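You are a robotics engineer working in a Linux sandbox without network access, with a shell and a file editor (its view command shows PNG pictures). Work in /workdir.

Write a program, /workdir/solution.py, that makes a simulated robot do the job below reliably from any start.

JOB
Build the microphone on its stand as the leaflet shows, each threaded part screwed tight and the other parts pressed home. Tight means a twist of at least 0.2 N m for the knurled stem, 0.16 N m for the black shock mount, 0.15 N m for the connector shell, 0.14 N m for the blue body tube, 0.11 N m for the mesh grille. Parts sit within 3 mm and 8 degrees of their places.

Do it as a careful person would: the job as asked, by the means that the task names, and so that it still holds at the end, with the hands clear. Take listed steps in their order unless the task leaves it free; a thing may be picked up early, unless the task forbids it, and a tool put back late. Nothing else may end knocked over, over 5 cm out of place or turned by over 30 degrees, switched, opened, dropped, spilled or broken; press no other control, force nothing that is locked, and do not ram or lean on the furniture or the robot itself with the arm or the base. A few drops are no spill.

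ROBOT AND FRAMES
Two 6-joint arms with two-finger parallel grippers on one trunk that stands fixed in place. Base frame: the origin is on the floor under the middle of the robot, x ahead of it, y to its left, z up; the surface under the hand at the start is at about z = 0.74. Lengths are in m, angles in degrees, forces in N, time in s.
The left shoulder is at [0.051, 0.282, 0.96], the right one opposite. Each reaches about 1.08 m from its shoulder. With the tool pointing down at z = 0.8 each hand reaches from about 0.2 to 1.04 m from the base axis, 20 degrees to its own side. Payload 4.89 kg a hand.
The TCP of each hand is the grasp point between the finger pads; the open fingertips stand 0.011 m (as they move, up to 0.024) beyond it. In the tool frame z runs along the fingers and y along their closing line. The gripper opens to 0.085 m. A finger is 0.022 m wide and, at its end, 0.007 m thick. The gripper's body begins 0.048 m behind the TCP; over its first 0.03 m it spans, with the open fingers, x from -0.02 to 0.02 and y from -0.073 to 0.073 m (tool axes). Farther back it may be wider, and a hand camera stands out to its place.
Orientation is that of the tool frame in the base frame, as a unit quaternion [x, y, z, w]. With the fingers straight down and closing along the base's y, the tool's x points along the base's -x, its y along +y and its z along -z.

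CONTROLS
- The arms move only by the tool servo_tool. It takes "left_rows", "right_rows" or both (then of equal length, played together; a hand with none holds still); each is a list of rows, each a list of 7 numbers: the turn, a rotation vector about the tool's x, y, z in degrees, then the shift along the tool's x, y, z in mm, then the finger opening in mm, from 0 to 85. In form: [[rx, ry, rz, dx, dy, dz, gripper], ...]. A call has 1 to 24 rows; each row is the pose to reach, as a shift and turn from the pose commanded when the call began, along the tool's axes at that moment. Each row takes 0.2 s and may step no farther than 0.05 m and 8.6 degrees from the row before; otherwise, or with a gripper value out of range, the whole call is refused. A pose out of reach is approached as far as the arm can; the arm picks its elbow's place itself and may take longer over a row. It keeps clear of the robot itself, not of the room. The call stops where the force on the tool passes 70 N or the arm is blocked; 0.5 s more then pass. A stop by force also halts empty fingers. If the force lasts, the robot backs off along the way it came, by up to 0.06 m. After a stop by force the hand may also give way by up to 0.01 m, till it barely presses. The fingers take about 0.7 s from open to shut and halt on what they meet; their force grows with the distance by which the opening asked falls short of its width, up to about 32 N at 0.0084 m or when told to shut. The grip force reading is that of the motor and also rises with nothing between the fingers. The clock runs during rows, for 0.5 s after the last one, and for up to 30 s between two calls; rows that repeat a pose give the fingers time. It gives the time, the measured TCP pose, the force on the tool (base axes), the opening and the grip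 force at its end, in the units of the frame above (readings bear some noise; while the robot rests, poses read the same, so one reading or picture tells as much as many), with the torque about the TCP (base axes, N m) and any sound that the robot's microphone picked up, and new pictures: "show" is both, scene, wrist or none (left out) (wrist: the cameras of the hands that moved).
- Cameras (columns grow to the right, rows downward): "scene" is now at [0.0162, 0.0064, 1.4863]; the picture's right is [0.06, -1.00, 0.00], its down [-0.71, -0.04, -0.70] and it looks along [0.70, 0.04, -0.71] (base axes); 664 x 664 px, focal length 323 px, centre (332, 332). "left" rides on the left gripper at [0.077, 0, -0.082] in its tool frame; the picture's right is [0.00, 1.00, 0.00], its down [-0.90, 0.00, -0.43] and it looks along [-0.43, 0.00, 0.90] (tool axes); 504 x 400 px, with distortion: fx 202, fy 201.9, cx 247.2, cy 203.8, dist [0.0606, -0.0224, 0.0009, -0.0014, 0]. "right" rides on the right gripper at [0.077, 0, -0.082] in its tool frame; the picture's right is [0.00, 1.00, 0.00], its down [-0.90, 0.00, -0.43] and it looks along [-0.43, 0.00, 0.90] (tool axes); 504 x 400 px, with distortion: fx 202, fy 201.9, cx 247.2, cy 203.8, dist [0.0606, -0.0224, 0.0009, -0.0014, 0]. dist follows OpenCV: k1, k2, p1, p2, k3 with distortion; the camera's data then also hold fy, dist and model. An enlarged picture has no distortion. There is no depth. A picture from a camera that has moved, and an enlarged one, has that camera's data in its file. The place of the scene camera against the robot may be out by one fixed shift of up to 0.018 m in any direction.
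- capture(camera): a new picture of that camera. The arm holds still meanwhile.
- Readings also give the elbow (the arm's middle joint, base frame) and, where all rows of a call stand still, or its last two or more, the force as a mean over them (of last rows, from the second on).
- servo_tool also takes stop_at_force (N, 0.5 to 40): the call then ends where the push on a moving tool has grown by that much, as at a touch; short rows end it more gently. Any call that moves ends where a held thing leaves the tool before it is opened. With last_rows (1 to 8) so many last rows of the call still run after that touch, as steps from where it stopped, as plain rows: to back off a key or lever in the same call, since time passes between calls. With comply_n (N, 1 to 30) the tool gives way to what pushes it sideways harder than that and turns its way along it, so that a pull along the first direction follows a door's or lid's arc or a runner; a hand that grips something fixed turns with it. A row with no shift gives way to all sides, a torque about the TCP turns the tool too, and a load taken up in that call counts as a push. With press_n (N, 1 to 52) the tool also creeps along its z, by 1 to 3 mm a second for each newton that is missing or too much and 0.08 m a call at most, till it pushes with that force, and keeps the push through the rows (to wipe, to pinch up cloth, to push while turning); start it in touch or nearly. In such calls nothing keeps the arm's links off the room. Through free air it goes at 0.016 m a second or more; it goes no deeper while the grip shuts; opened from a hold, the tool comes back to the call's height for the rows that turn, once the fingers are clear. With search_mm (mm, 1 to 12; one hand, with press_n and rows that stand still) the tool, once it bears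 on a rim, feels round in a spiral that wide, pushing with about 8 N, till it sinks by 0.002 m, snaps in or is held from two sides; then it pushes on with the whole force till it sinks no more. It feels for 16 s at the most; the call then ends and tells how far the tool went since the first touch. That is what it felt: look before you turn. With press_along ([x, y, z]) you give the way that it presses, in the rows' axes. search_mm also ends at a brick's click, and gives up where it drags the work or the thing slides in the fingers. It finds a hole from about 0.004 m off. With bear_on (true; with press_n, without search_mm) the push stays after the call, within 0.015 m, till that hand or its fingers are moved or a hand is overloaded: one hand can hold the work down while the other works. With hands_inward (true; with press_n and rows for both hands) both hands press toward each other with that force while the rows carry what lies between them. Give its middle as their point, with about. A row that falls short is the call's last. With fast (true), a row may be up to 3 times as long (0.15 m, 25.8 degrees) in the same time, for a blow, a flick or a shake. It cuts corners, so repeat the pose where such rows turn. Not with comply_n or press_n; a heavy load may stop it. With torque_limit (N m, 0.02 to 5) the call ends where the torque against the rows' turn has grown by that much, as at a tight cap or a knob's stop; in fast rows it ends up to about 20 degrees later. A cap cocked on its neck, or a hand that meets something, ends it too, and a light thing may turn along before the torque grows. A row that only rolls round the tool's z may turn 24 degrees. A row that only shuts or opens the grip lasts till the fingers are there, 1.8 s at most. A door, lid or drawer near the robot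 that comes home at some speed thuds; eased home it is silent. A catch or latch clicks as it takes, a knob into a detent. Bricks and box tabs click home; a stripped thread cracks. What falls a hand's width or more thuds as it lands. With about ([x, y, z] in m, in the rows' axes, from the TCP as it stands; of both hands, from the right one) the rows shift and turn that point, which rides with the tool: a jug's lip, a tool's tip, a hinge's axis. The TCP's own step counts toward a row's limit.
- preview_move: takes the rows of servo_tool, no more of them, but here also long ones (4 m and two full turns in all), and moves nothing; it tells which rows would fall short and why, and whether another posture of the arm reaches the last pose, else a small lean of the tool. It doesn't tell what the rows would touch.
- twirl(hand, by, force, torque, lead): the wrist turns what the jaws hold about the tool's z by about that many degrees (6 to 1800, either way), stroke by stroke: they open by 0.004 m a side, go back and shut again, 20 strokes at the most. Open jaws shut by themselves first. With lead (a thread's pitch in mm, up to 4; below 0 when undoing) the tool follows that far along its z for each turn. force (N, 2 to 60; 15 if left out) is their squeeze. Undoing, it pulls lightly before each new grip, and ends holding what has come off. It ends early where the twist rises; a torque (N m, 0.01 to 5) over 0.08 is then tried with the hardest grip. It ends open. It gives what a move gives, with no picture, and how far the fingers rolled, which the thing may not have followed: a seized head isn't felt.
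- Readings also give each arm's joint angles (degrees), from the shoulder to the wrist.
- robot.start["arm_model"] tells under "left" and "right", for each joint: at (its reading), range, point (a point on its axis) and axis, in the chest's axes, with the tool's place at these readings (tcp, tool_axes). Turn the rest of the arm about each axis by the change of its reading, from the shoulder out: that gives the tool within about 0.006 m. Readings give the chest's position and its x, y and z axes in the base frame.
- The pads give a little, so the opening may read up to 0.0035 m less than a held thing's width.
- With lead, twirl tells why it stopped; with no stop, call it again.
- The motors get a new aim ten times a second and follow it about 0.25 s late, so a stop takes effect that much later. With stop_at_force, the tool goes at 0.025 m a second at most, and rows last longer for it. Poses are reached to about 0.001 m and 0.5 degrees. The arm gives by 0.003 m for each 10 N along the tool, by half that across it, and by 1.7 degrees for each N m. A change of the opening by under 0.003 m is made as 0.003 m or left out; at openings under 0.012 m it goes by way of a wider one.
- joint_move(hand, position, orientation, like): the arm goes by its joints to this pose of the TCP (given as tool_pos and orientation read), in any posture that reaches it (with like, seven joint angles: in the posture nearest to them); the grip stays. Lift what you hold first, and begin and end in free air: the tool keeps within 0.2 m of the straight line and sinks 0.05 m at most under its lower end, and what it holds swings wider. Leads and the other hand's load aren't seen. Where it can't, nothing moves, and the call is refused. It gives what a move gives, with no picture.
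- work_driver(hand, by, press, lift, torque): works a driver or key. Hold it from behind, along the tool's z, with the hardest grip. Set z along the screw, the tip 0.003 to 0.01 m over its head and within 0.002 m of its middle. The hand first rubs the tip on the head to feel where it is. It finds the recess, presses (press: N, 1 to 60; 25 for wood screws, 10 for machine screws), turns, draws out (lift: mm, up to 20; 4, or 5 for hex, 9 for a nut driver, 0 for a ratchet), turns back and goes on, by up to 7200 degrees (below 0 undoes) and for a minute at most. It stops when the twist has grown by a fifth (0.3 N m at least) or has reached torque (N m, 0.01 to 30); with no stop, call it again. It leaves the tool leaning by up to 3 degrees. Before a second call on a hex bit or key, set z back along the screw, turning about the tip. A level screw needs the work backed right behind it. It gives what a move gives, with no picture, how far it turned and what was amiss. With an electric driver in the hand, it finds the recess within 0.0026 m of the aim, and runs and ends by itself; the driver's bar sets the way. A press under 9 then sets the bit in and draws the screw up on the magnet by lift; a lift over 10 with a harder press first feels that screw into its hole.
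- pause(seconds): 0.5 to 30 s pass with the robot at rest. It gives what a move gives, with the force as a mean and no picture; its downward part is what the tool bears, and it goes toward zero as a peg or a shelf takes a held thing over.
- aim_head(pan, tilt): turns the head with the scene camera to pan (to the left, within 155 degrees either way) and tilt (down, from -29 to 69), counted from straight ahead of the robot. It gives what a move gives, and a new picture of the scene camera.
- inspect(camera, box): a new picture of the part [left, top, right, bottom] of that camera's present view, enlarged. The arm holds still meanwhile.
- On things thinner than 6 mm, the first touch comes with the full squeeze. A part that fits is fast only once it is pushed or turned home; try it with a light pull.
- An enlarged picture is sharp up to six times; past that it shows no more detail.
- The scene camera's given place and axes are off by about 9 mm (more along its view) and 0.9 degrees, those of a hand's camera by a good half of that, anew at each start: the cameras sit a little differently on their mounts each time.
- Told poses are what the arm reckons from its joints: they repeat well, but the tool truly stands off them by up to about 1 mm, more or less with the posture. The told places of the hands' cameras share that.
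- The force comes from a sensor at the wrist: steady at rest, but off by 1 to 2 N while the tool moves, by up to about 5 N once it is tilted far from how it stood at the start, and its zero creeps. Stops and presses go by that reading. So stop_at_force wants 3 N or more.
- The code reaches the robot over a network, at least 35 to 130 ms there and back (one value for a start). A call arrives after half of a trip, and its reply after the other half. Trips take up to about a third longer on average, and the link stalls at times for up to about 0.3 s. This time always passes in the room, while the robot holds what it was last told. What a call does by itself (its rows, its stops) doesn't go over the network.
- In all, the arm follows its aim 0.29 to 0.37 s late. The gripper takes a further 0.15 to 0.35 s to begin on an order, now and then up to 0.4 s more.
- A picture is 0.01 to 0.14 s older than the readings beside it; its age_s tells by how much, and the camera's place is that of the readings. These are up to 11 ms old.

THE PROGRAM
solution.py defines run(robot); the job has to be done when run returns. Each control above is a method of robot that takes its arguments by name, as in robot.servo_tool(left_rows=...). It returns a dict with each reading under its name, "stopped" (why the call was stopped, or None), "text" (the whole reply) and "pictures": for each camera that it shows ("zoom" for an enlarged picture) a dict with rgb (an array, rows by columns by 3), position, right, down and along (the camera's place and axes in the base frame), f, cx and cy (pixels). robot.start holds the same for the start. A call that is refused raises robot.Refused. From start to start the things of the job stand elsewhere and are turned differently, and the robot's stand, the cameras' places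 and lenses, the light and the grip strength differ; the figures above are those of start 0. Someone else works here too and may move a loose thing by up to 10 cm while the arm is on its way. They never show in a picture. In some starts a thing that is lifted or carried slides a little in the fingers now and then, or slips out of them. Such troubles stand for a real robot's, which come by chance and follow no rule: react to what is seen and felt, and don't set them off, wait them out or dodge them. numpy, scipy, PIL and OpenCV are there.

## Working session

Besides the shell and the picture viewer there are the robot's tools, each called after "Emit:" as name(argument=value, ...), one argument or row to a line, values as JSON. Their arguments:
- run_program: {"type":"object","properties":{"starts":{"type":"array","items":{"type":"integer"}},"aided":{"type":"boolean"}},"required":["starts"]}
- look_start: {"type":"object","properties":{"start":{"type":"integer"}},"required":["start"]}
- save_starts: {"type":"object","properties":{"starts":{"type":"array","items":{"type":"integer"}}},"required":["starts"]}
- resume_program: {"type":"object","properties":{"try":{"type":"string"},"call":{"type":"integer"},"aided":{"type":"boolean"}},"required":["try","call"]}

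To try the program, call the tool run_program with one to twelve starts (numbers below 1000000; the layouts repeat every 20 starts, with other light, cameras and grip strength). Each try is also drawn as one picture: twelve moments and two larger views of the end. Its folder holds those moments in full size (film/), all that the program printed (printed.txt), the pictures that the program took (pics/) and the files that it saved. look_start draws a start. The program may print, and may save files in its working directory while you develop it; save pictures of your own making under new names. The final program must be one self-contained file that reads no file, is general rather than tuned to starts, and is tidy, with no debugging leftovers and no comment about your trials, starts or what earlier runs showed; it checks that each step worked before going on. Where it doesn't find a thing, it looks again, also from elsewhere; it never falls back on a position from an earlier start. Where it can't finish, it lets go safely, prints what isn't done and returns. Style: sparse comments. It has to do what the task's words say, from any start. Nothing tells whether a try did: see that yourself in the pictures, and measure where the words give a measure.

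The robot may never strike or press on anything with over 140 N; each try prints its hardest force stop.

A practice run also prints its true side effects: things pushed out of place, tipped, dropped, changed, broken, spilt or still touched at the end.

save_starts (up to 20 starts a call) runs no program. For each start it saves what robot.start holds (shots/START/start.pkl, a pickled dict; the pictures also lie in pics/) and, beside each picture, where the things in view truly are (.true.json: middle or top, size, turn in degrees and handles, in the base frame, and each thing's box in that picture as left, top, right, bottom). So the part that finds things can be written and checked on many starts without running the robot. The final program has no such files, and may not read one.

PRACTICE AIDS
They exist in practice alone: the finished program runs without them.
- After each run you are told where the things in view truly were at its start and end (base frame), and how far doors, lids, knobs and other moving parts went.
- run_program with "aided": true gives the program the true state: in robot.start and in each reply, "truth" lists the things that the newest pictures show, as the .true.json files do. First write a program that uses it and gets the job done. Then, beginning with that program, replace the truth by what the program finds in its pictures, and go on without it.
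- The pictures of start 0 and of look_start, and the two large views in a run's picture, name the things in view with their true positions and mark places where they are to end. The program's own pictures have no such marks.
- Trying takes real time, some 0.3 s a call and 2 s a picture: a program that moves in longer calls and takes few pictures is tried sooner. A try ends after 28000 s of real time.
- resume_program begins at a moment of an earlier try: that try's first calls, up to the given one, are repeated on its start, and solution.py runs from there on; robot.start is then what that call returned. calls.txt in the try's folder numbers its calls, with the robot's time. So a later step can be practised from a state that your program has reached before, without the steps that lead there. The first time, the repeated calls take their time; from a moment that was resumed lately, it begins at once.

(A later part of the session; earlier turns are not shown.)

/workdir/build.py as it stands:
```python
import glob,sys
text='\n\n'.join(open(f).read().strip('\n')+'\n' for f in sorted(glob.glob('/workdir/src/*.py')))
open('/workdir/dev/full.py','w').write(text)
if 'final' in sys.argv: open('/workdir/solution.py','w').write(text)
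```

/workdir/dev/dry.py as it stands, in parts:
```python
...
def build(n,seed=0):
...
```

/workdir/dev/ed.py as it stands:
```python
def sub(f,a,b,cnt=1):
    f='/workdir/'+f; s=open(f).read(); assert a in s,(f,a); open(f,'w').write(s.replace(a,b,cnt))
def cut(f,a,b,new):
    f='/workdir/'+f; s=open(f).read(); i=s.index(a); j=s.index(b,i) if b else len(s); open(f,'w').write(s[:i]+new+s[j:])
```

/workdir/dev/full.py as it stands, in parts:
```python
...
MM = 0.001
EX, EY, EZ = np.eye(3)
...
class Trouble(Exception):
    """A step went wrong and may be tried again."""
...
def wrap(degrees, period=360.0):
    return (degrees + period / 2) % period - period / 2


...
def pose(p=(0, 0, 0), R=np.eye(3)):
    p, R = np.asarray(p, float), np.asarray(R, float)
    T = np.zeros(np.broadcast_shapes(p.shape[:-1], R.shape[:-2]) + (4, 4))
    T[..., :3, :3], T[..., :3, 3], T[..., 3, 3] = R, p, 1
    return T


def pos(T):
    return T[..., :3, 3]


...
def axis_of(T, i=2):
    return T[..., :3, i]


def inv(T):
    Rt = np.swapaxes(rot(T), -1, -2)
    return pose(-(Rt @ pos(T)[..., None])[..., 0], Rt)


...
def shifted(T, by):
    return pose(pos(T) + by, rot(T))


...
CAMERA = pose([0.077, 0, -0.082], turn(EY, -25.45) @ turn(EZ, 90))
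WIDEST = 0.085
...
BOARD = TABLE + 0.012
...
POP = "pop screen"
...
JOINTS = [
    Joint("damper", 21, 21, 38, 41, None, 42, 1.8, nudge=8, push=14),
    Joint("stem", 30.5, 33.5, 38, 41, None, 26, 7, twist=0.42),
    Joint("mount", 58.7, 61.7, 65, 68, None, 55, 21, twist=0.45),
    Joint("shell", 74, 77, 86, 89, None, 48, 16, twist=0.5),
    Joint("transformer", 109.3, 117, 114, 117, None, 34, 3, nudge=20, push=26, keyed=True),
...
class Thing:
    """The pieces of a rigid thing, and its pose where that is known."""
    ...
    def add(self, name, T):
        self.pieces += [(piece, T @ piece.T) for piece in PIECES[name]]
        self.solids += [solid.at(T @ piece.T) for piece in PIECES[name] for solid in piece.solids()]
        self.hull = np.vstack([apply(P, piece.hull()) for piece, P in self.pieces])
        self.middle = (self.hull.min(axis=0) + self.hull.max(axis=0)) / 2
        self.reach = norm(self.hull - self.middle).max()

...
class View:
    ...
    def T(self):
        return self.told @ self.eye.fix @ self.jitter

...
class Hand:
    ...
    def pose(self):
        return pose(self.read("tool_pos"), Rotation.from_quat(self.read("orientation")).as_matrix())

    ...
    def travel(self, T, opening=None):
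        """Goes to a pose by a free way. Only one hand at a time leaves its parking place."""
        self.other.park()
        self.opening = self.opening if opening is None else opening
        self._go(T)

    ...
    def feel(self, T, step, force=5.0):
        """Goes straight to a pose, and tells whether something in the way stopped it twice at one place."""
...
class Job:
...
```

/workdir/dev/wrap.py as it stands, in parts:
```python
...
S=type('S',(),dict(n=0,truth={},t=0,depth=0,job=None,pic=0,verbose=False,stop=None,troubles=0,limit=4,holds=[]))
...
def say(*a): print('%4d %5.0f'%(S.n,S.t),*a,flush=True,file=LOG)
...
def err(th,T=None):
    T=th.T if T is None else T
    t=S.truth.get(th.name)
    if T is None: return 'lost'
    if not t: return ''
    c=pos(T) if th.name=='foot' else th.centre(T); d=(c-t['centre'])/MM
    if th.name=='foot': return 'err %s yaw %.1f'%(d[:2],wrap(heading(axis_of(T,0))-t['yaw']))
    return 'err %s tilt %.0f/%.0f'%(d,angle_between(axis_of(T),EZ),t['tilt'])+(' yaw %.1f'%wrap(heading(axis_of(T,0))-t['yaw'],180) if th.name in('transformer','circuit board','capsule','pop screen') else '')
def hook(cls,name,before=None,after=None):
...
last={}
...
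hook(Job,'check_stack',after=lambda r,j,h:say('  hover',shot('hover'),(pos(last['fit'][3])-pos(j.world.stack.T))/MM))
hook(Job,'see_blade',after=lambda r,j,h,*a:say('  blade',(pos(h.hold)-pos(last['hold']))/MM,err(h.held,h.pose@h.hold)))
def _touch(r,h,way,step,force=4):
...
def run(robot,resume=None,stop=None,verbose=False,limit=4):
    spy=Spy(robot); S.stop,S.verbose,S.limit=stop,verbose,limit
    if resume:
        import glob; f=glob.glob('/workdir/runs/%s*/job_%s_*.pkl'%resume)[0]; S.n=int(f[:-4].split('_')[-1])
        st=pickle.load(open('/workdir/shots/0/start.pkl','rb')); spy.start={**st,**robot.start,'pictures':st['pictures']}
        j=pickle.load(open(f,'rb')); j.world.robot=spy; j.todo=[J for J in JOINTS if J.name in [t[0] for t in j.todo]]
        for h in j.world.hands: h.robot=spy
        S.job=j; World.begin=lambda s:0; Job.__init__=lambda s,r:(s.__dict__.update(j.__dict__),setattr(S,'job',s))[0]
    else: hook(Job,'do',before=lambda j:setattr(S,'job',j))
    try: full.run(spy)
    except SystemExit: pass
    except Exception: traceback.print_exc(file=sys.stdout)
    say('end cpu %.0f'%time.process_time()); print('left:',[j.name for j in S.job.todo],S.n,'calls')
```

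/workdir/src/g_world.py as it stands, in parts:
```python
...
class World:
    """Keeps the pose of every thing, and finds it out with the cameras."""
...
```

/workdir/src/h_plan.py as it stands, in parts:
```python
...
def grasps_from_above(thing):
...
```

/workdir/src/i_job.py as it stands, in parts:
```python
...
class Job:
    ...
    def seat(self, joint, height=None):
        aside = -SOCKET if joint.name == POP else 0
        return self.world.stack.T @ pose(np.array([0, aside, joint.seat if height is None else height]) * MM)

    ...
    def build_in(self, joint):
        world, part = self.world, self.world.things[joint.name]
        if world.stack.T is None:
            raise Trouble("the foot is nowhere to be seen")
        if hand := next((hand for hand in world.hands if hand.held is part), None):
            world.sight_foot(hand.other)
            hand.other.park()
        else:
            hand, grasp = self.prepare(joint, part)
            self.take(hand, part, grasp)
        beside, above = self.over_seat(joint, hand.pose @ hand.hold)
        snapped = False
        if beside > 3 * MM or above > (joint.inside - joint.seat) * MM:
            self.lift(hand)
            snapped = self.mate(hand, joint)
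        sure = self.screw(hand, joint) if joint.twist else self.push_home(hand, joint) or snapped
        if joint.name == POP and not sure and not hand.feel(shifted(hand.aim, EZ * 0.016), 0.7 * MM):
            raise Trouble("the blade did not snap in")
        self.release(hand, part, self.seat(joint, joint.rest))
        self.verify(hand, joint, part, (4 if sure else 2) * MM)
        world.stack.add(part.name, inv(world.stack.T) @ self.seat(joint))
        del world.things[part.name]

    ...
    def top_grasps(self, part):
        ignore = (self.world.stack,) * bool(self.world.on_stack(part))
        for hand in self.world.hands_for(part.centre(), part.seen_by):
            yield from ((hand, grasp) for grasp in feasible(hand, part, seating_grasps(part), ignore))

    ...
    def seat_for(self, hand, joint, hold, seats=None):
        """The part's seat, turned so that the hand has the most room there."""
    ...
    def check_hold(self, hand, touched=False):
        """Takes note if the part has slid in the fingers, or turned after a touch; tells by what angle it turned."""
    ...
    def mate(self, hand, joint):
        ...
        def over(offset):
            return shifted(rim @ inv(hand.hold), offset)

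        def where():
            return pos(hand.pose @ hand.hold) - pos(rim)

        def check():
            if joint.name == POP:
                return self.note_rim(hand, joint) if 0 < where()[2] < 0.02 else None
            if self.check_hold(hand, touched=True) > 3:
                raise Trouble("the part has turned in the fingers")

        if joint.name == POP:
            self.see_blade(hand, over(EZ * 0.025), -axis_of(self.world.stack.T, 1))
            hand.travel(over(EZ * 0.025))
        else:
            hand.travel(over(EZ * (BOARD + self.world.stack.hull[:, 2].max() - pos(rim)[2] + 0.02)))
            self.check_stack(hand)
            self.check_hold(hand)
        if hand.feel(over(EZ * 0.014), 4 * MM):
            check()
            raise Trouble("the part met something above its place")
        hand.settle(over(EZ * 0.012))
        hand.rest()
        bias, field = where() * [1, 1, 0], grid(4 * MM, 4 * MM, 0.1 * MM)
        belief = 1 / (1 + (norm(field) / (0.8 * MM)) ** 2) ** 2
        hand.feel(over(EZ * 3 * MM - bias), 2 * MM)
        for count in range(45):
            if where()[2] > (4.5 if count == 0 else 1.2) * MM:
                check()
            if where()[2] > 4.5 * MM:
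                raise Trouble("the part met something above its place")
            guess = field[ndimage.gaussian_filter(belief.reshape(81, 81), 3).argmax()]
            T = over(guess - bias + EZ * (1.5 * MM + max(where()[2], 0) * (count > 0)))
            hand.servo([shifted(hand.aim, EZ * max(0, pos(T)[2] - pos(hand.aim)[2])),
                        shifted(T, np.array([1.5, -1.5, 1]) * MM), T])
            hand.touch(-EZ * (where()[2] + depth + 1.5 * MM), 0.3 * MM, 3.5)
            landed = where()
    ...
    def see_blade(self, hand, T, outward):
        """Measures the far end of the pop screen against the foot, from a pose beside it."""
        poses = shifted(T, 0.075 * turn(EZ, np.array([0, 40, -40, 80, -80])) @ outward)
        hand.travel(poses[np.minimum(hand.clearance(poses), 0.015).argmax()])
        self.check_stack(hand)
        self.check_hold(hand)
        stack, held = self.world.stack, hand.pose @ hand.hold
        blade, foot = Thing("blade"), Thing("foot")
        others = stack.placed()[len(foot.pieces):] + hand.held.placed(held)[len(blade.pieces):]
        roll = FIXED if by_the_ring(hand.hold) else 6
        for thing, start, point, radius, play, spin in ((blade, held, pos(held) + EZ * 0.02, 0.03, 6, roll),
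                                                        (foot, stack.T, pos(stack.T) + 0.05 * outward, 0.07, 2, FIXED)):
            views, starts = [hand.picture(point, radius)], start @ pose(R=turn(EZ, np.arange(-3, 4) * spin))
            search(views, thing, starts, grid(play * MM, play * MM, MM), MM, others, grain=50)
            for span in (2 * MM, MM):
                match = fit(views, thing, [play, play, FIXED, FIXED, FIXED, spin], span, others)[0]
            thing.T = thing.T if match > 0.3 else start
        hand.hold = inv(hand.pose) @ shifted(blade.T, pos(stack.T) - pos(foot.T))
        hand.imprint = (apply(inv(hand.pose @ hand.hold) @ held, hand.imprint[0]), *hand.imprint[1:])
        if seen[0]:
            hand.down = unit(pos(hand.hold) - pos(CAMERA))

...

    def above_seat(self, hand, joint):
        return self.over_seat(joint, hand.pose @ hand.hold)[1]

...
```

```bash
cd /workdir/dev; python - <<'EOF'
from ed import *
cut('src/i_job.py','''        if seen[0]:''','''    def above_seat''','''        return -EZ if blade.T is held else pos(blade.T) - pos(hand.pose @ CAMERA)

    def note_rim(self, hand, joint, way=-EZ):
        """Shifts the pop screen's reckoned place in the hand along a line, so that its blade bears on the socket."""
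        held = hand.pose @ hand.hold
        above = pos(held)[2] - pos(self.seat(joint, joint.rim))[2]
        hand.hold = inv(hand.pose) @ shifted(held, -above * way / way[2])

''')
sub('src/i_job.py','''        """Measures the far end of the pop screen against the foot, from a pose beside it."""''','''        """Measures the far end of the pop screen against the foot, from a pose beside it.

        Returns the line along which its place is still in doubt."""''')
cut('src/i_job.py','''        def check():''','''        else:
            hand.travel(over(EZ * (BOARD''','''        def check():
            nonlocal doubt
            if joint.name == POP and -3 * MM < where()[2] < 0.02:
                self.note_rim(hand, joint, doubt)
                doubt = -EZ
            elif self.check_hold(hand, touched=True) > 3:
                raise Trouble("the part has turned in the fingers")

        doubt = -EZ
        if joint.name == POP:
            doubt = self.see_blade(hand, over(EZ * 0.025), -axis_of(self.world.stack.T, 1))
            hand.travel(over(EZ * 0.025))
''')
sub('src/i_job.py','''            if where()[2] > (4.5 if count == 0 else 1.2) * MM:
                check()''','''            if where()[2] > (4.5 if count == 0 else 1.2) * MM or (count == 1 and joint.name == POP):
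                check()''')
sub('src/i_job.py','''        if joint.name == POP and not sure and not hand.feel(shifted(hand.aim, EZ * 0.016), 0.7 * MM):
            raise Trouble("the blade did not snap in")
''','''        if joint.name == POP and not sure:
            self.note_rim(hand, joint)
            if not hand.feel(shifted(hand.aim, EZ * 0.016), 0.7 * MM):
                raise Trouble("the blade did not snap in")
''')
sub('dev/wrap.py','''        S.job=j; World.begin''','''        if robot.start['t']>j.world.hands[0].reply['t']+5 and robot.start['t']>j.world.hands[1].reply['t']+5:
            for h in j.world.hands: h.reply=spy.start; h.aim=h.pose; h.opening=min(h.width,WIDEST)
        S.job=j; World.begin''')
sub('dev/wrap.py','''hook(Job,'see_blade',''','''hook(Job,'note_rim',before=lambda j,h,*a:last.update(hold=h.hold),after=lambda r,j,h,*a:say('  rim',(pos(h.hold)-pos(last['hold']))/MM,err(h.held,h.pose@h.hold)))
hook(Job,'see_blade',''')
EOF
cd ..; python build.py; cd dev; cat dry.py; python - <<'EOF'
from mock import *
th=Thing(POP); T=grasps_from_above(th)[0][0][0]; print(pos(T@CAMERA)/MM,pos(T)/MM,axis_of(T))
EOF
```

```text
"""Dry run of the planner: perfect robot, no vision."""
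from mock import *
import full
class Dry(Mock):
    class Refused(Exception): pass
    def __init__(s,n): super().__init__(n); s.rows=0; s.hands={}
    def servo_tool(s,left_rows=None,right_rows=None,**k):
        h=s.hands['left' if left_rows else 'right']; rows=np.array(left_rows or right_rows); s.rows+=len(rows)+3
        T=h.aim@pose(rows[-1,3:6]*MM,Rotation.from_rotvec(rows[-1,:3],degrees=True).as_matrix())
        return {**h.reply,'stopped':None,'text':'',h.name+'_tool_pos':pos(T),h.name+'_orientation':Rotation.from_matrix(rot(T)).as_quat(),h.name+'_width':getattr(s,'w',None) or rows[-1,6]*MM}
def look(w,hand,thing,radius,distance,point=None):
    w.look(hand,thing.centre() if point is None else point,radius,2,distance,thing); thing.seen_by=hand
Hand.rest=lambda h,s=0:0
Hand.picture=lambda h,p,r:type('V',(),dict(T=h.pose@CAMERA,blockers=[],imprint=lambda *a:0))()
World.sight=lambda w,h,t:look(w,h,t,t.reach+.02,.05+t.centre()[2]-BOARD)
World.sight_stack=lambda w,h,v,half=0:setattr(w.stack,'seen_by',h)
World.find_socket=lambda *a:0
full.fit=lambda *a,**k:np.ones(2)
full.search=lambda v,t,s,*a,**k:setattr(t,'T',s[len(s)//2]) or 0
full.rate=lambda v,t,s,p,*a:np.zeros((1,len(p)))
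World.survey=lambda w:[h.park() for h in w.hands]
Job.check_hold=lambda j,h,**k:0
Job.check_stack=lambda j,h:0
Hand.twirl=lambda h,d,l:(900,True)
Job.stroke=lambda *a:(0,True)
_take=Job.take
def take(j,h,p,g):
    grip=Hand.grip
    def gr(h,o): h.robot.w=g.width; grip(h,o); h.robot.w=None
    Hand.grip=gr
    try: _take(j,h,p,g)
    finally: Hand.grip=grip
Job.take=take
_co=Job.carry_out
def co(j,m):
    if m.thing.seen_by is m.hand: out.append('%s%s%s(%.1f %d>%d w%d)'%(m.thing.name[:4],'^' if angle_between(axis_of(m.goal),EZ)<5 and m.thing.tilt>5 else '~',m.hand.name[0],m.cost,angle_between(axis_of(m.thing.T@m.grasp.T),-EZ),angle_between(axis_of(m.goal@m.grasp.T),-EZ),m.grasp.width/MM))
    _co(j,m)
Job.carry_out=co
def build(n,seed=0):
    W,T=mock(n); r=Dry(n); W.robot=r; rng=np.random.default_rng(seed*100+n)
    for h in W.hands:
        h.robot=r; r.hands[h.name]=h; h.reply=r.servo_tool(**{h.name+'_rows':[[0]*6+[85]]})
    for th in W.things.values():
        if th.T is None:
            th.T=pose([0,0,5]); th.T=shifted(th.resting(STANCES[th.name][0],[rng.uniform(0,360)])[0],W.bench.T[:3,:3]@[.33,-.1,0]+pos(W.bench.T))
        elif seed and th.name not in('foot','pop screen'):
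            c=pose(th.centre()); th.T=shifted(c@pose(R=turn(EZ,rng.normal(0,8)))@inv(c)@th.T,rng.normal(0,.002,3)*[1,1,0])
    j=Job(r); j.world=W; return j
if __name__=='__main__':
  for a in sys.argv[1:]:
    n,seed=int(a)%20,int(a)//20; j=build(n,seed); out=[]; t0=time.time()
    try:
        for joint in JOINTS:
            j.secure(); j.build_in(joint)
    except Trouble as e:
        import traceback; out.append('FAIL %s: %s %s'%(joint.name,e,[f.name for f in traceback.extract_tb(e.__traceback__)[2:]]))
    print(a,' '.join(out),'%.0fs %d rows'%(time.time()-t0,j.world.robot.rows),flush=True)
[-98.632   0.    309.617] [ -2.012   0.    252.017] [ 0.276  0.    -0.961]
```

```bash
cd /workdir/dev; cat > dry_pop.py <<'EOF'
import dry
from dry import *
Job.push_home=lambda *a:True
for n in range(20):
    j=build(n); dry.out=[]; W=j.world
    for joint in JOINTS[:-1]: W.stack.add(joint.name,inv(W.stack.T)@j.seat(joint)); del W.things[joint.name]
    pop=W.things[POP]; opts=[(h.name[0],round(g.cost,1),j.seat_for(h,JOINTS[-1],inv(g.T)) is not None) for h,g in j.top_grasps(pop)]
    try: j.build_in(JOINTS[-1]); print(n,'ok',opts,flush=True)
    except Trouble as e:
        import traceback; print(n,'FAIL',e,opts,[f.name for f in traceback.extract_tb(e.__traceback__)[2:]])
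EOF
sed -i 's/^Job.stroke=/Job.note_rim=lambda *a:0\nJob.stroke=/' dry.py; OMP_NUM_THREADS=1 python dry_pop.py 2>&1 | sed 's/np.float64//g'
```

```text
Traceback (most recent call last):
  File "/workdir/dev/dry_pop.py", line 8, in <module>
    try: j.build_in(JOINTS[-1]); print(n,'ok',opts,flush=True)
         ~~~~~~~~~~^^^^^^^^^^^^
  File "/workdir/dev/full.py", line 1636, in build_in
    snapped = self.mate(hand, joint)
  File "/workdir/dev/full.py", line 1840, in mate
    doubt = self.see_blade(hand, over(EZ * 0.025), -axis_of(self.world.stack.T, 1))
  File "/workdir/dev/full.py", line 1898, in see_blade
    hand.imprint = (apply(inv(hand.pose @ hand.hold) @ held, hand.imprint[0]), *hand.imprint[1:])
                                                             ~~~~~~~~~~~~^^^
TypeError: 'int' object is not subscriptable
```

```bash
cd /workdir/dev; sed -i 's/imprint=lambda \*a:0/imprint=lambda *a:(np.zeros((0,3)),0,0)/' dry.py; OMP_NUM_THREADS=1 python dry_pop.py 2>&1 | sed 's/np.float64//g'
```

```text
0 ok [('r', (0.2), True), ('r', (0.3), True), ('l', (0.2), True)]
1 ok [('r', (0.2), True), ('r', (0.3), True), ('l', (0.2), True)]
2 ok [('r', (0.2), True), ('r', (0.3), True), ('l', (0.2), True)]
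3 ok [('r', (0.2), True), ('r', (0.3), True), ('l', (0.2), True)]
4 ok [('r', (0.2), True), ('r', (0.3), True)]
5 ok [('r', (0.2), True), ('r', (0.3), True), ('l', (0.2), True)]
6 ok [('r', (0.2), True), ('r', (0.2), True)]
7 ok [('r', (0.2), True), ('r', (0.2), True)]
8 ok [('r', (0.2), True), ('r', (0.3), True)]
9 ok [('r', (0.2), True), ('r', (0.3), True), ('l', (0.2), True)]
10 ok [('r', (0.2), True), ('r', (0.3), True), ('l', (0.2), True)]
11 ok [('r', (0.2), True), ('r', (0.3), True)]
12 ok [('r', (0.2), True), ('r', (0.3), True), ('l', (0.2), True)]
13 ok [('r', (0.2), True), ('r', (0.3), True), ('l', (0.2), True)]
14 ok [('r', (0.2), True), ('r', (0.2), True)]
15 ok [('r', (0.2), True), ('r', (0.3), True), ('l', (0.2), True)]
16 ok [('r', (0.2), True), ('r', (0.3), True), ('l', (3.2), True)]
17 ok [('r', (0.2), True), ('r', (0.2), True)]
18 ok [('r', (0.2), True), ('r', (0.3), True), ('l', (0.2), True)]
19 ok [('r', (0.2), True), ('r', (0.3), True), ('l', (0.2), True)]
```

Emit:
run_program(
  starts=[312,314,316,317],
  aided=true,
)

```text
start 312: the program ran to its end; ended at 2368 s after 1125 calls; force stops 0; side effects: none; picture: runs/060_start312/film.png
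truly, at the start (base frame, m): heavy round stand foot middle [0.629, -0.046, 0.772], turned -90.0 degrees; red rubber damper middle [0.736, 0.218, 0.757], turned 129.0 degrees; knurled stem middle [0.456, 0.043, 0.765], turned 155.0 degrees; black shock mount middle [0.529, 0.279, 0.767], turned 41.0 degrees; connector shell middle [0.649, 0.245, 0.774], turned -25.0 degrees; copper output transformer middle [0.526, 0.169, 0.764], turned -76.0 degrees; green circuit board middle [0.468, -0.184, 0.757], turned -177.0 degrees; blue body tube middle [0.461, -0.271, 0.776], turned -20.0 degrees; cream capsule deck middle [0.616, -0.417, 0.766], turned 42.0 degrees; gold microphone capsule middle [0.715, -0.402, 0.758], turned -163.0 degrees; mesh grille middle [0.691, -0.317, 0.777], turned 148.0 degrees; pop screen middle [0.513, -0.346, 0.878], turned -90.0 degrees; microphone work board middle [0.704, -0.047, 0.754], turned -90.0 degrees; microphone leaflet middle [0.866, -0.047, 0.885], turned -90.0 degrees
truly, at the end (base frame, m): heavy round stand foot middle [0.629, -0.046, 0.772], turned -90.0 degrees; red rubber damper middle [0.629, -0.047, 0.777], turned 78.0 degrees; black shock mount middle [0.629, -0.046, 0.826], turned -26.0 degrees; connector shell middle [0.629, -0.046, 0.847], turned 15.0 degrees; green circuit board middle [0.629, -0.046, 0.902], turned -93.0 degrees; blue body tube middle [0.629, -0.046, 0.897], turned 161.0 degrees; cream capsule deck middle [0.629, -0.046, 0.949], turned 37.0 degrees; gold microphone capsule middle [0.629, -0.046, 0.976], turned 90.0 degrees; mesh grille middle [0.629, -0.046, 0.969], turned 115.0 degrees; pop screen middle [0.567, -0.046, 0.898], turned -90.0 degrees
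left: [] 1125 calls

start 314: the program ran to its end; ended at 2321 s after 1060 calls; force stops 0; side effects: none; picture: runs/060_start314/film.png
truly, at the start (base frame, m): heavy round stand foot middle [0.489, -0.12, 0.772], turned 95.0 degrees; red rubber damper middle [0.423, 0.011, 0.757], turned 147.0 degrees; knurled stem middle [0.59, 0.085, 0.765], turned -175.0 degrees; black shock mount middle [0.465, 0.147, 0.767], turned 150.0 degrees; connector shell middle [0.652, 0.052, 0.774], turned 85.0 degrees; copper output transformer middle [0.701, 0.211, 0.764], turned -24.0 degrees; green circuit board middle [0.712, -0.272, 0.757], turned 76.0 degrees; blue body tube middle [0.588, -0.349, 0.776], turned -103.0 degrees; cream capsule deck middle [0.525, -0.272, 0.766], turned 75.0 degrees; gold microphone capsule middle [0.619, -0.441, 0.758], turned -102.0 degrees; mesh grille middle [0.431, -0.33, 0.777], turned 43.0 degrees; pop screen middle [0.486, -0.407, 0.878], turned -90.0 degrees; microphone work board middle [0.676, -0.107, 0.754], turned -90.0 degrees
truly, at the end (base frame, m): heavy round stand foot middle [0.489, -0.12, 0.772], turned 94.0 degrees; red rubber damper middle [0.489, -0.12, 0.777], turned 167.0 degrees; black shock mount middle [0.489, -0.12, 0.826], turned -88.0 degrees; connector shell middle [0.489, -0.12, 0.847], turned 157.0 degrees; green circuit board middle [0.489, -0.12, 0.902], turned 94.0 degrees; blue body tube middle [0.489, -0.12, 0.897], turned -137.0 degrees; cream capsule deck middle [0.489, -0.12, 0.949], turned 63.0 degrees; mesh grille middle [0.489, -0.12, 0.969], turned -120.0 degrees; pop screen middle [0.551, -0.115, 0.898], turned -85.0 degrees
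left: [] 1060 calls

start 316: the program ran to its end; ended at 2426 s after 1099 calls; force stops 0; side effects: none; picture: runs/060_start316/film.png
truly, at the start (base frame, m): heavy round stand foot middle [0.404, -0.019, 0.772], turned -2.0 degrees; red rubber damper middle [0.449, 0.131, 0.757], turned 68.0 degrees; knurled stem middle [0.575, 0.119, 0.765], turned -80.0 degrees; black shock mount middle [0.384, 0.295, 0.767], turned -90.0 degrees; connector shell middle [0.558, 0.019, 0.774], turned -114.0 degrees; copper output transformer middle [0.511, 0.32, 0.764], turned 154.0 degrees; green circuit board middle [0.397, -0.149, 0.757], turned 133.0 degrees; blue body tube middle [0.424, -0.275, 0.776], turned 102.0 degrees; cream capsule deck middle [0.316, -0.32, 0.766], turned 15.0 degrees; gold microphone capsule middle [0.344, -0.143, 0.758], turned -172.0 degrees; mesh grille middle [0.523, -0.42, 0.777], turned -22.0 degrees; pop screen middle [0.373, -0.342, 0.878], turned -92.0 degrees; microphone leaflet middle [0.735, -0.054, 0.885], turned -92.0 degrees; microphone work board middle [0.573, -0.048, 0.754], turned -92.0 degrees
truly, at the end (base frame, m): heavy round stand foot middle [0.404, -0.019, 0.772], turned -2.0 degrees; red rubber damper middle [0.405, -0.019, 0.777], turned 36.0 degrees; black shock mount middle [0.404, -0.019, 0.826], turned -8.0 degrees; connector shell middle [0.404, -0.019, 0.847], turned -135.0 degrees; green circuit board middle [0.404, -0.018, 0.902], turned 177.0 degrees; blue body tube middle [0.404, -0.019, 0.897], turned 73.0 degrees; gold microphone capsule middle [0.404, -0.019, 0.976], turned 178.0 degrees; mesh grille middle [0.404, -0.019, 0.969], turned -161.0 degrees; pop screen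 middle [0.402, -0.081, 0.898], turned -2.0 degrees
left: [] 1099 calls

start 317: the program ran to its end; ended at 2329 s after 1092 calls; force stops 0; side effects: none; picture: runs/060_start317/film.png
truly, at the start (base frame, m): heavy round stand foot middle [0.361, -0.115, 0.772], turned -179.0 degrees; red rubber damper middle [0.326, 0.037, 0.757], turned -35.0 degrees; knurled stem middle [0.479, 0.127, 0.765], turned 163.0 degrees; black shock mount middle [0.323, 0.191, 0.767], turned 167.0 degrees; connector shell middle [0.563, 0.162, 0.774], turned -114.0 degrees; copper output transformer middle [0.507, 0.27, 0.764], turned -83.0 degrees; green circuit board middle [0.589, -0.279, 0.757], turned 24.0 degrees; blue body tube middle [0.315, -0.322, 0.776], turned -124.0 degrees; cream capsule deck middle [0.549, -0.388, 0.766], turned -177.0 degrees; gold microphone capsule middle [0.342, -0.413, 0.758], turned 91.0 degrees; mesh grille middle [0.434, -0.316, 0.777], turned 173.0 degrees; pop screen middle [0.369, -0.364, 0.878], turned -90.0 degrees; microphone leaflet middle [0.72, -0.063, 0.885], turned -90.0 degrees; microphone work board middle [0.558, -0.063, 0.754], turned -90.0 degrees
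truly, at the end (base frame, m): heavy round stand foot middle [0.361, -0.114, 0.772], turned -179.0 degrees; red rubber damper middle [0.361, -0.114, 0.777], turned -65.0 degrees; knurled stem middle [0.361, -0.114, 0.801], turned 28.0 degrees; black shock mount middle [0.361, -0.114, 0.826], turned 130.0 degrees; connector shell middle [0.361, -0.114, 0.847], turned -148.0 degrees; copper output transformer middle [0.361, -0.114, 0.873], turned -180.0 degrees; green circuit board middle [0.361, -0.114, 0.902], turned -1.0 degrees; blue body tube middle [0.361, -0.114, 0.897], turned -110.0 degrees; mesh grille middle [0.361, -0.114, 0.969], turned -113.0 degrees; pop screen middle [0.36, -0.052, 0.898], turned 1.0 degrees
left: [] 1092 calls
```

```bash
cd /workdir/runs; cat > ../dev/digest.sh <<'EOF'
for r in "$@"; do echo "== $r" $(awk '/=====/{if(n)printf "%s:%d ",name,c; name=substr($4,1,4); c=0; n=1} / hop /{c++} END{printf "%s:%d",name,c}' $r/log.txt) $(tail -1 $r/log.txt)
grep "!!\|STOP\|GUARD\| find \|crack\|thud" $r/log.txt | cut -c1-170 | head -${N:-12}
grep " shift " $r/log.txt | awk '{printf "%s/%s ",substr($4,1,4),($6=="cost"?$7:$8)} END{print ""}'
awk '/SLID| hold /{s=$0; sub(/.*err \[/,"",s); sub(/\].*/,"",s); split(s,a," "); if(a[1]^2+a[2]^2>3||a[3]^2>4) print}' $r/log.txt | cut -c1-140| head -6
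done
EOF
sh ../dev/digest.sh 060*; for r in 060*; do awk '/took pop/{p=1} p' $r/log.txt | cut -c1-130 | grep -v "hover\|foot m"| head -12; done
```

```text
== 060_start312 damp:1 stem:1 moun:1 shel:1 tran:1 circ:1 tube:1 deck:1 caps:2 gril:2 pop:2 1125 2368 end cpu 166
stem/3.1 circ/4.0 tube/4.2 tube/2.4 deck/1.8 caps/4.9 caps/4.2 gril/3.9 gril/2.3 
 609  1304   SLID 0.30/0.48 [2.31 0.   2.76] 0.0 err [ 1.97 -0.36  0.11] tilt 0/2
 770  1654   SLID 0.60/0.65 [0.01 0.   2.4 ] 0.0 err [-0.46  0.17 -3.4 ] tilt 0/0
 780  1667   hold 0.83/0.84 err [-0.16 -0.02 -2.8 ] tilt 0/0
 882  1857   hold 0.39/0.41 err [-0.26  0.21  2.8 ] tilt 0/0 yaw -0.2
== 060_start314 damp:1 stem:1 moun:3 shel:1 tran:1 circ:1 tube:1 deck:1 caps:1 gril:3 pop:2 1060 2321 end cpu 151
gril/2.5 stem/3.1 circ/5.5 circ/4.0 tube/3.0 caps/5.9 caps/4.2 
== 060_start316 damp:1 stem:6 moun:2 shel:1 tran:1 circ:1 tube:1 deck:1 caps:1 gril:1 pop:2 1099 2426 end cpu 170
  61   146   find grille 1 0.97 err [0.94 0.46 0.25] tilt 90/91 at [ 0.52 -0.42]
gril/2.6 stem/3.1 circ/4.4 tube/3.0 deck/1.7 caps/4.8 caps/4.1 
 303   658   hold 0.45/0.45 err [-0.67  1.66 -0.5 ] tilt 0/1
 925  2039   hold 0.64/0.65 err [ 1.43  1.   -0.2 ] tilt 0/0 yaw -0.7
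== 060_start317 damp:1 stem:1 moun:1 shel:1 tran:1 circ:1 tube:1 deck:1 caps:5 gril:1 pop:3 1092 2329 end cpu 182
  10     6   find foot 6 0.58 err [-40.28  -8.06] yaw 3.9 at [ 0.32 -0.12]
  58   117   find mount 6 0.64 err [0.56 0.71 0.2 ] tilt 0/0 at [0.32 0.19]
  58   117   find mount 6 0.30 err [-3.29 -2.15  0.2 ] tilt 180/0 at [0.32 0.19]
  62   145   find mount 1 0.67 err [0.4  0.23 0.2 ] tilt 0/0 at [0.32 0.19]
tube/4.9 stem/3.3 circ/4.1 tube/2.3 caps/5.2 gril/3.9 gril/2.6 
 820  1739   SLID 0.39/0.41 [-0.   0.  -0.4] 0.0 err [-0.99 -0.44  3.9 ] tilt 0/0 yaw -0.1
 840  1767   SLID 0.67/0.73 [-0.   0.  -0.4] 0.0 err [-0.95  0.04  4.3 ] tilt 0/1 yaw 0.0
 846  1775   SLID 0.75/0.81 [ 0.   0.  -0.4] 0.0 err [-0.66 -0.23  4.41] tilt 1/0 yaw 0.0
1088  2303 took pop screen w11.5 f 38.2 marks 1086 err [-0.1   0.09 -0.  ] tilt 0/0 yaw 0.1
1094  2311    blade m[0.59]
1096  2312   blade [ 0.87  0.51 -0.25] err [-0.35  0.55  0.7 ] tilt 0/0 yaw 0.5
1105  2325   hop [ 0.29 -0.24 -0.08] S [0.6 0.3 0.6]
1105  2325   rim [ 0.    0.   -0.08] err [ 73.89  -0.74 -23.72] tilt 0/0 yaw 1.0
1108  2333   hop [-0.31  0.68 -6.1 ]  [1.  0.7 0.2]
1111  2340  . servo {'press_n': 20}   z275.3 F [0.5, 1.1, 20.6] tz -0.02 j6 120.7 w11.5
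1113  2344  . servo {'press_n': 28} ['heard: snap']  z274.7 F [1.7, -2.3, 26.8] tz -0.03 j6 120.8 w11.5
1124  2364 upright pop screen m[0.79 0.81] err [-0.37  0.28  1.09] tilt 0/0 yaw 0.3 over seat [0.22 0.22]
1125  2368 end cpu 166
1026  2259 took pop screen w11.6 f 40.4 marks 1101 err [-0.15 -0.44  0.52] tilt 0/0 yaw 0.2
1032  2268    blade m[0.55]
1034  2269   blade [ 0.33  0.58 -0.1 ] err [0.48 0.26 0.22] tilt 0/0 yaw 0.2
1043  2282   hop [0.4  0.45 0.15] S [ 0.7  0.6 -1.4]
1043  2282   rim [-0.   -0.    0.16] err [-72.79  -4.59 -23.73] tilt 0/0 yaw 0.8
1045  2289   hop [ 0.41  0.77 -5.91]  [ 0.3  0.3 -1.1]
1047  2294  . servo {'press_n': 20} ['heard: snap']  z274.2 F [-2.4, -2.0, 19.5] tz 0.04 j6 111.0 w11.6
1058  2315 upright pop screen m[0.67 0.65] err [-0.77 -0.49  1.08] tilt 0/0 yaw -0.1 over seat [0.2  0.21]
1060  2321 end cpu 151
1061  2353 took pop screen w11.9 f 35.3 marks 1083 err [0.59 0.61 0.23] tilt 0/0 yaw 0.4
1067  2363    blade m[0.56]
1069  2365   blade [-1.34 -0.02  0.39] err [1.25 0.52 0.13] tilt 0/1 yaw 0.1
1078  2379   hop [-0.23  0.8  -0.14] S [ 0.1 -1.   1.1]
1078  2379   rim [ 0.    0.   -0.15] err [  1.98  77.36 -23.73] tilt 0/1 yaw 0.0
1081  2387   hop [-0.17  0.11 -6.31]  [ 0.7 -1.2  0.8]
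1084  2394  . servo {'press_n': 20}   z275.4 F [0.2, -1.6, 18.8] tz 0.04 j6 34.5 w11.6
1086  2398  . servo {'press_n': 28} ['heard: snap']  z274.2 F [1.8, -4.6, 27.7] tz 0.05 j6 34.5 w11.6
1097  2418 upright pop screen m[0.88 0.6 ] err [-0.14  0.78  1.41] tilt 0/0 yaw 0.3 over seat [0.49 0.54]
1099  2426 end cpu 170
1053  2258 took pop screen w11.5 f 37.1 marks 1092 err [-0.51  0.58  0.08] tilt 0/0 yaw 0.4
1060  2271    blade m[0.67]
1062  2272   blade [ 0.15 -0.81  0.06] err [-0.15  0.18  0.19] tilt 0/0 yaw 0.1
1071  2285   hop [-0.27  0.46 -0.3 ] S [ 0.4 -1.   0. ]
1071  2285   rim [ 0.01  0.   -0.32] err [  0.42 -75.46 -24.73] tilt 0/0 yaw 0.2
1073  2289   hop [0.13 0.36 0.  ] S [ 0.7 -0.2 -0.1]
1076  2296   hop [-0.37 -0.54 -6.2 ]  [ 1.  -0.1 -1.3]
1078  2302  . servo {'press_n': 20}   z274.8 F [0.1, -1.1, 19.7] tz -0.03 j6 -151.8 w11.5
1080  2306  . servo {'press_n': 28} ['heard: snap']  z274.1 F [-0.6, -0.6, 27.9] tz 0.0 j6 -151.9 w11.5
1091  2325 upright pop screen m[0.72 0.9 ] err [-0.24 -0.01  1.09] tilt 0/0 yaw 0.4 over seat [0.39 0.21]
1092  2329 end cpu 182
```

```bash
cd /workdir; wc -l src/*.py; cat build.py; cat dev/stub.py
```

```text
   123 src/a_geom.py
   122 src/b_arm.py
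   124 src/c_shapes.py
    85 src/d_parts.py
   322 src/e_vision.py
   248 src/f_hand.py
   348 src/g_world.py
   185 src/h_plan.py
   445 src/i_job.py
  2002 total
import glob,sys
text='\n\n'.join(open(f).read().strip('\n')+'\n' for f in sorted(glob.glob('/workdir/src/*.py')))
open('/workdir/dev/full.py','w').write(text)
if 'final' in sys.argv: open('/workdir/solution.py','w').write(text)
import sys; sys.path.insert(0,'/workdir/dev'); import wrap
def run(robot): wrap.run(robot,verbose=True)
```

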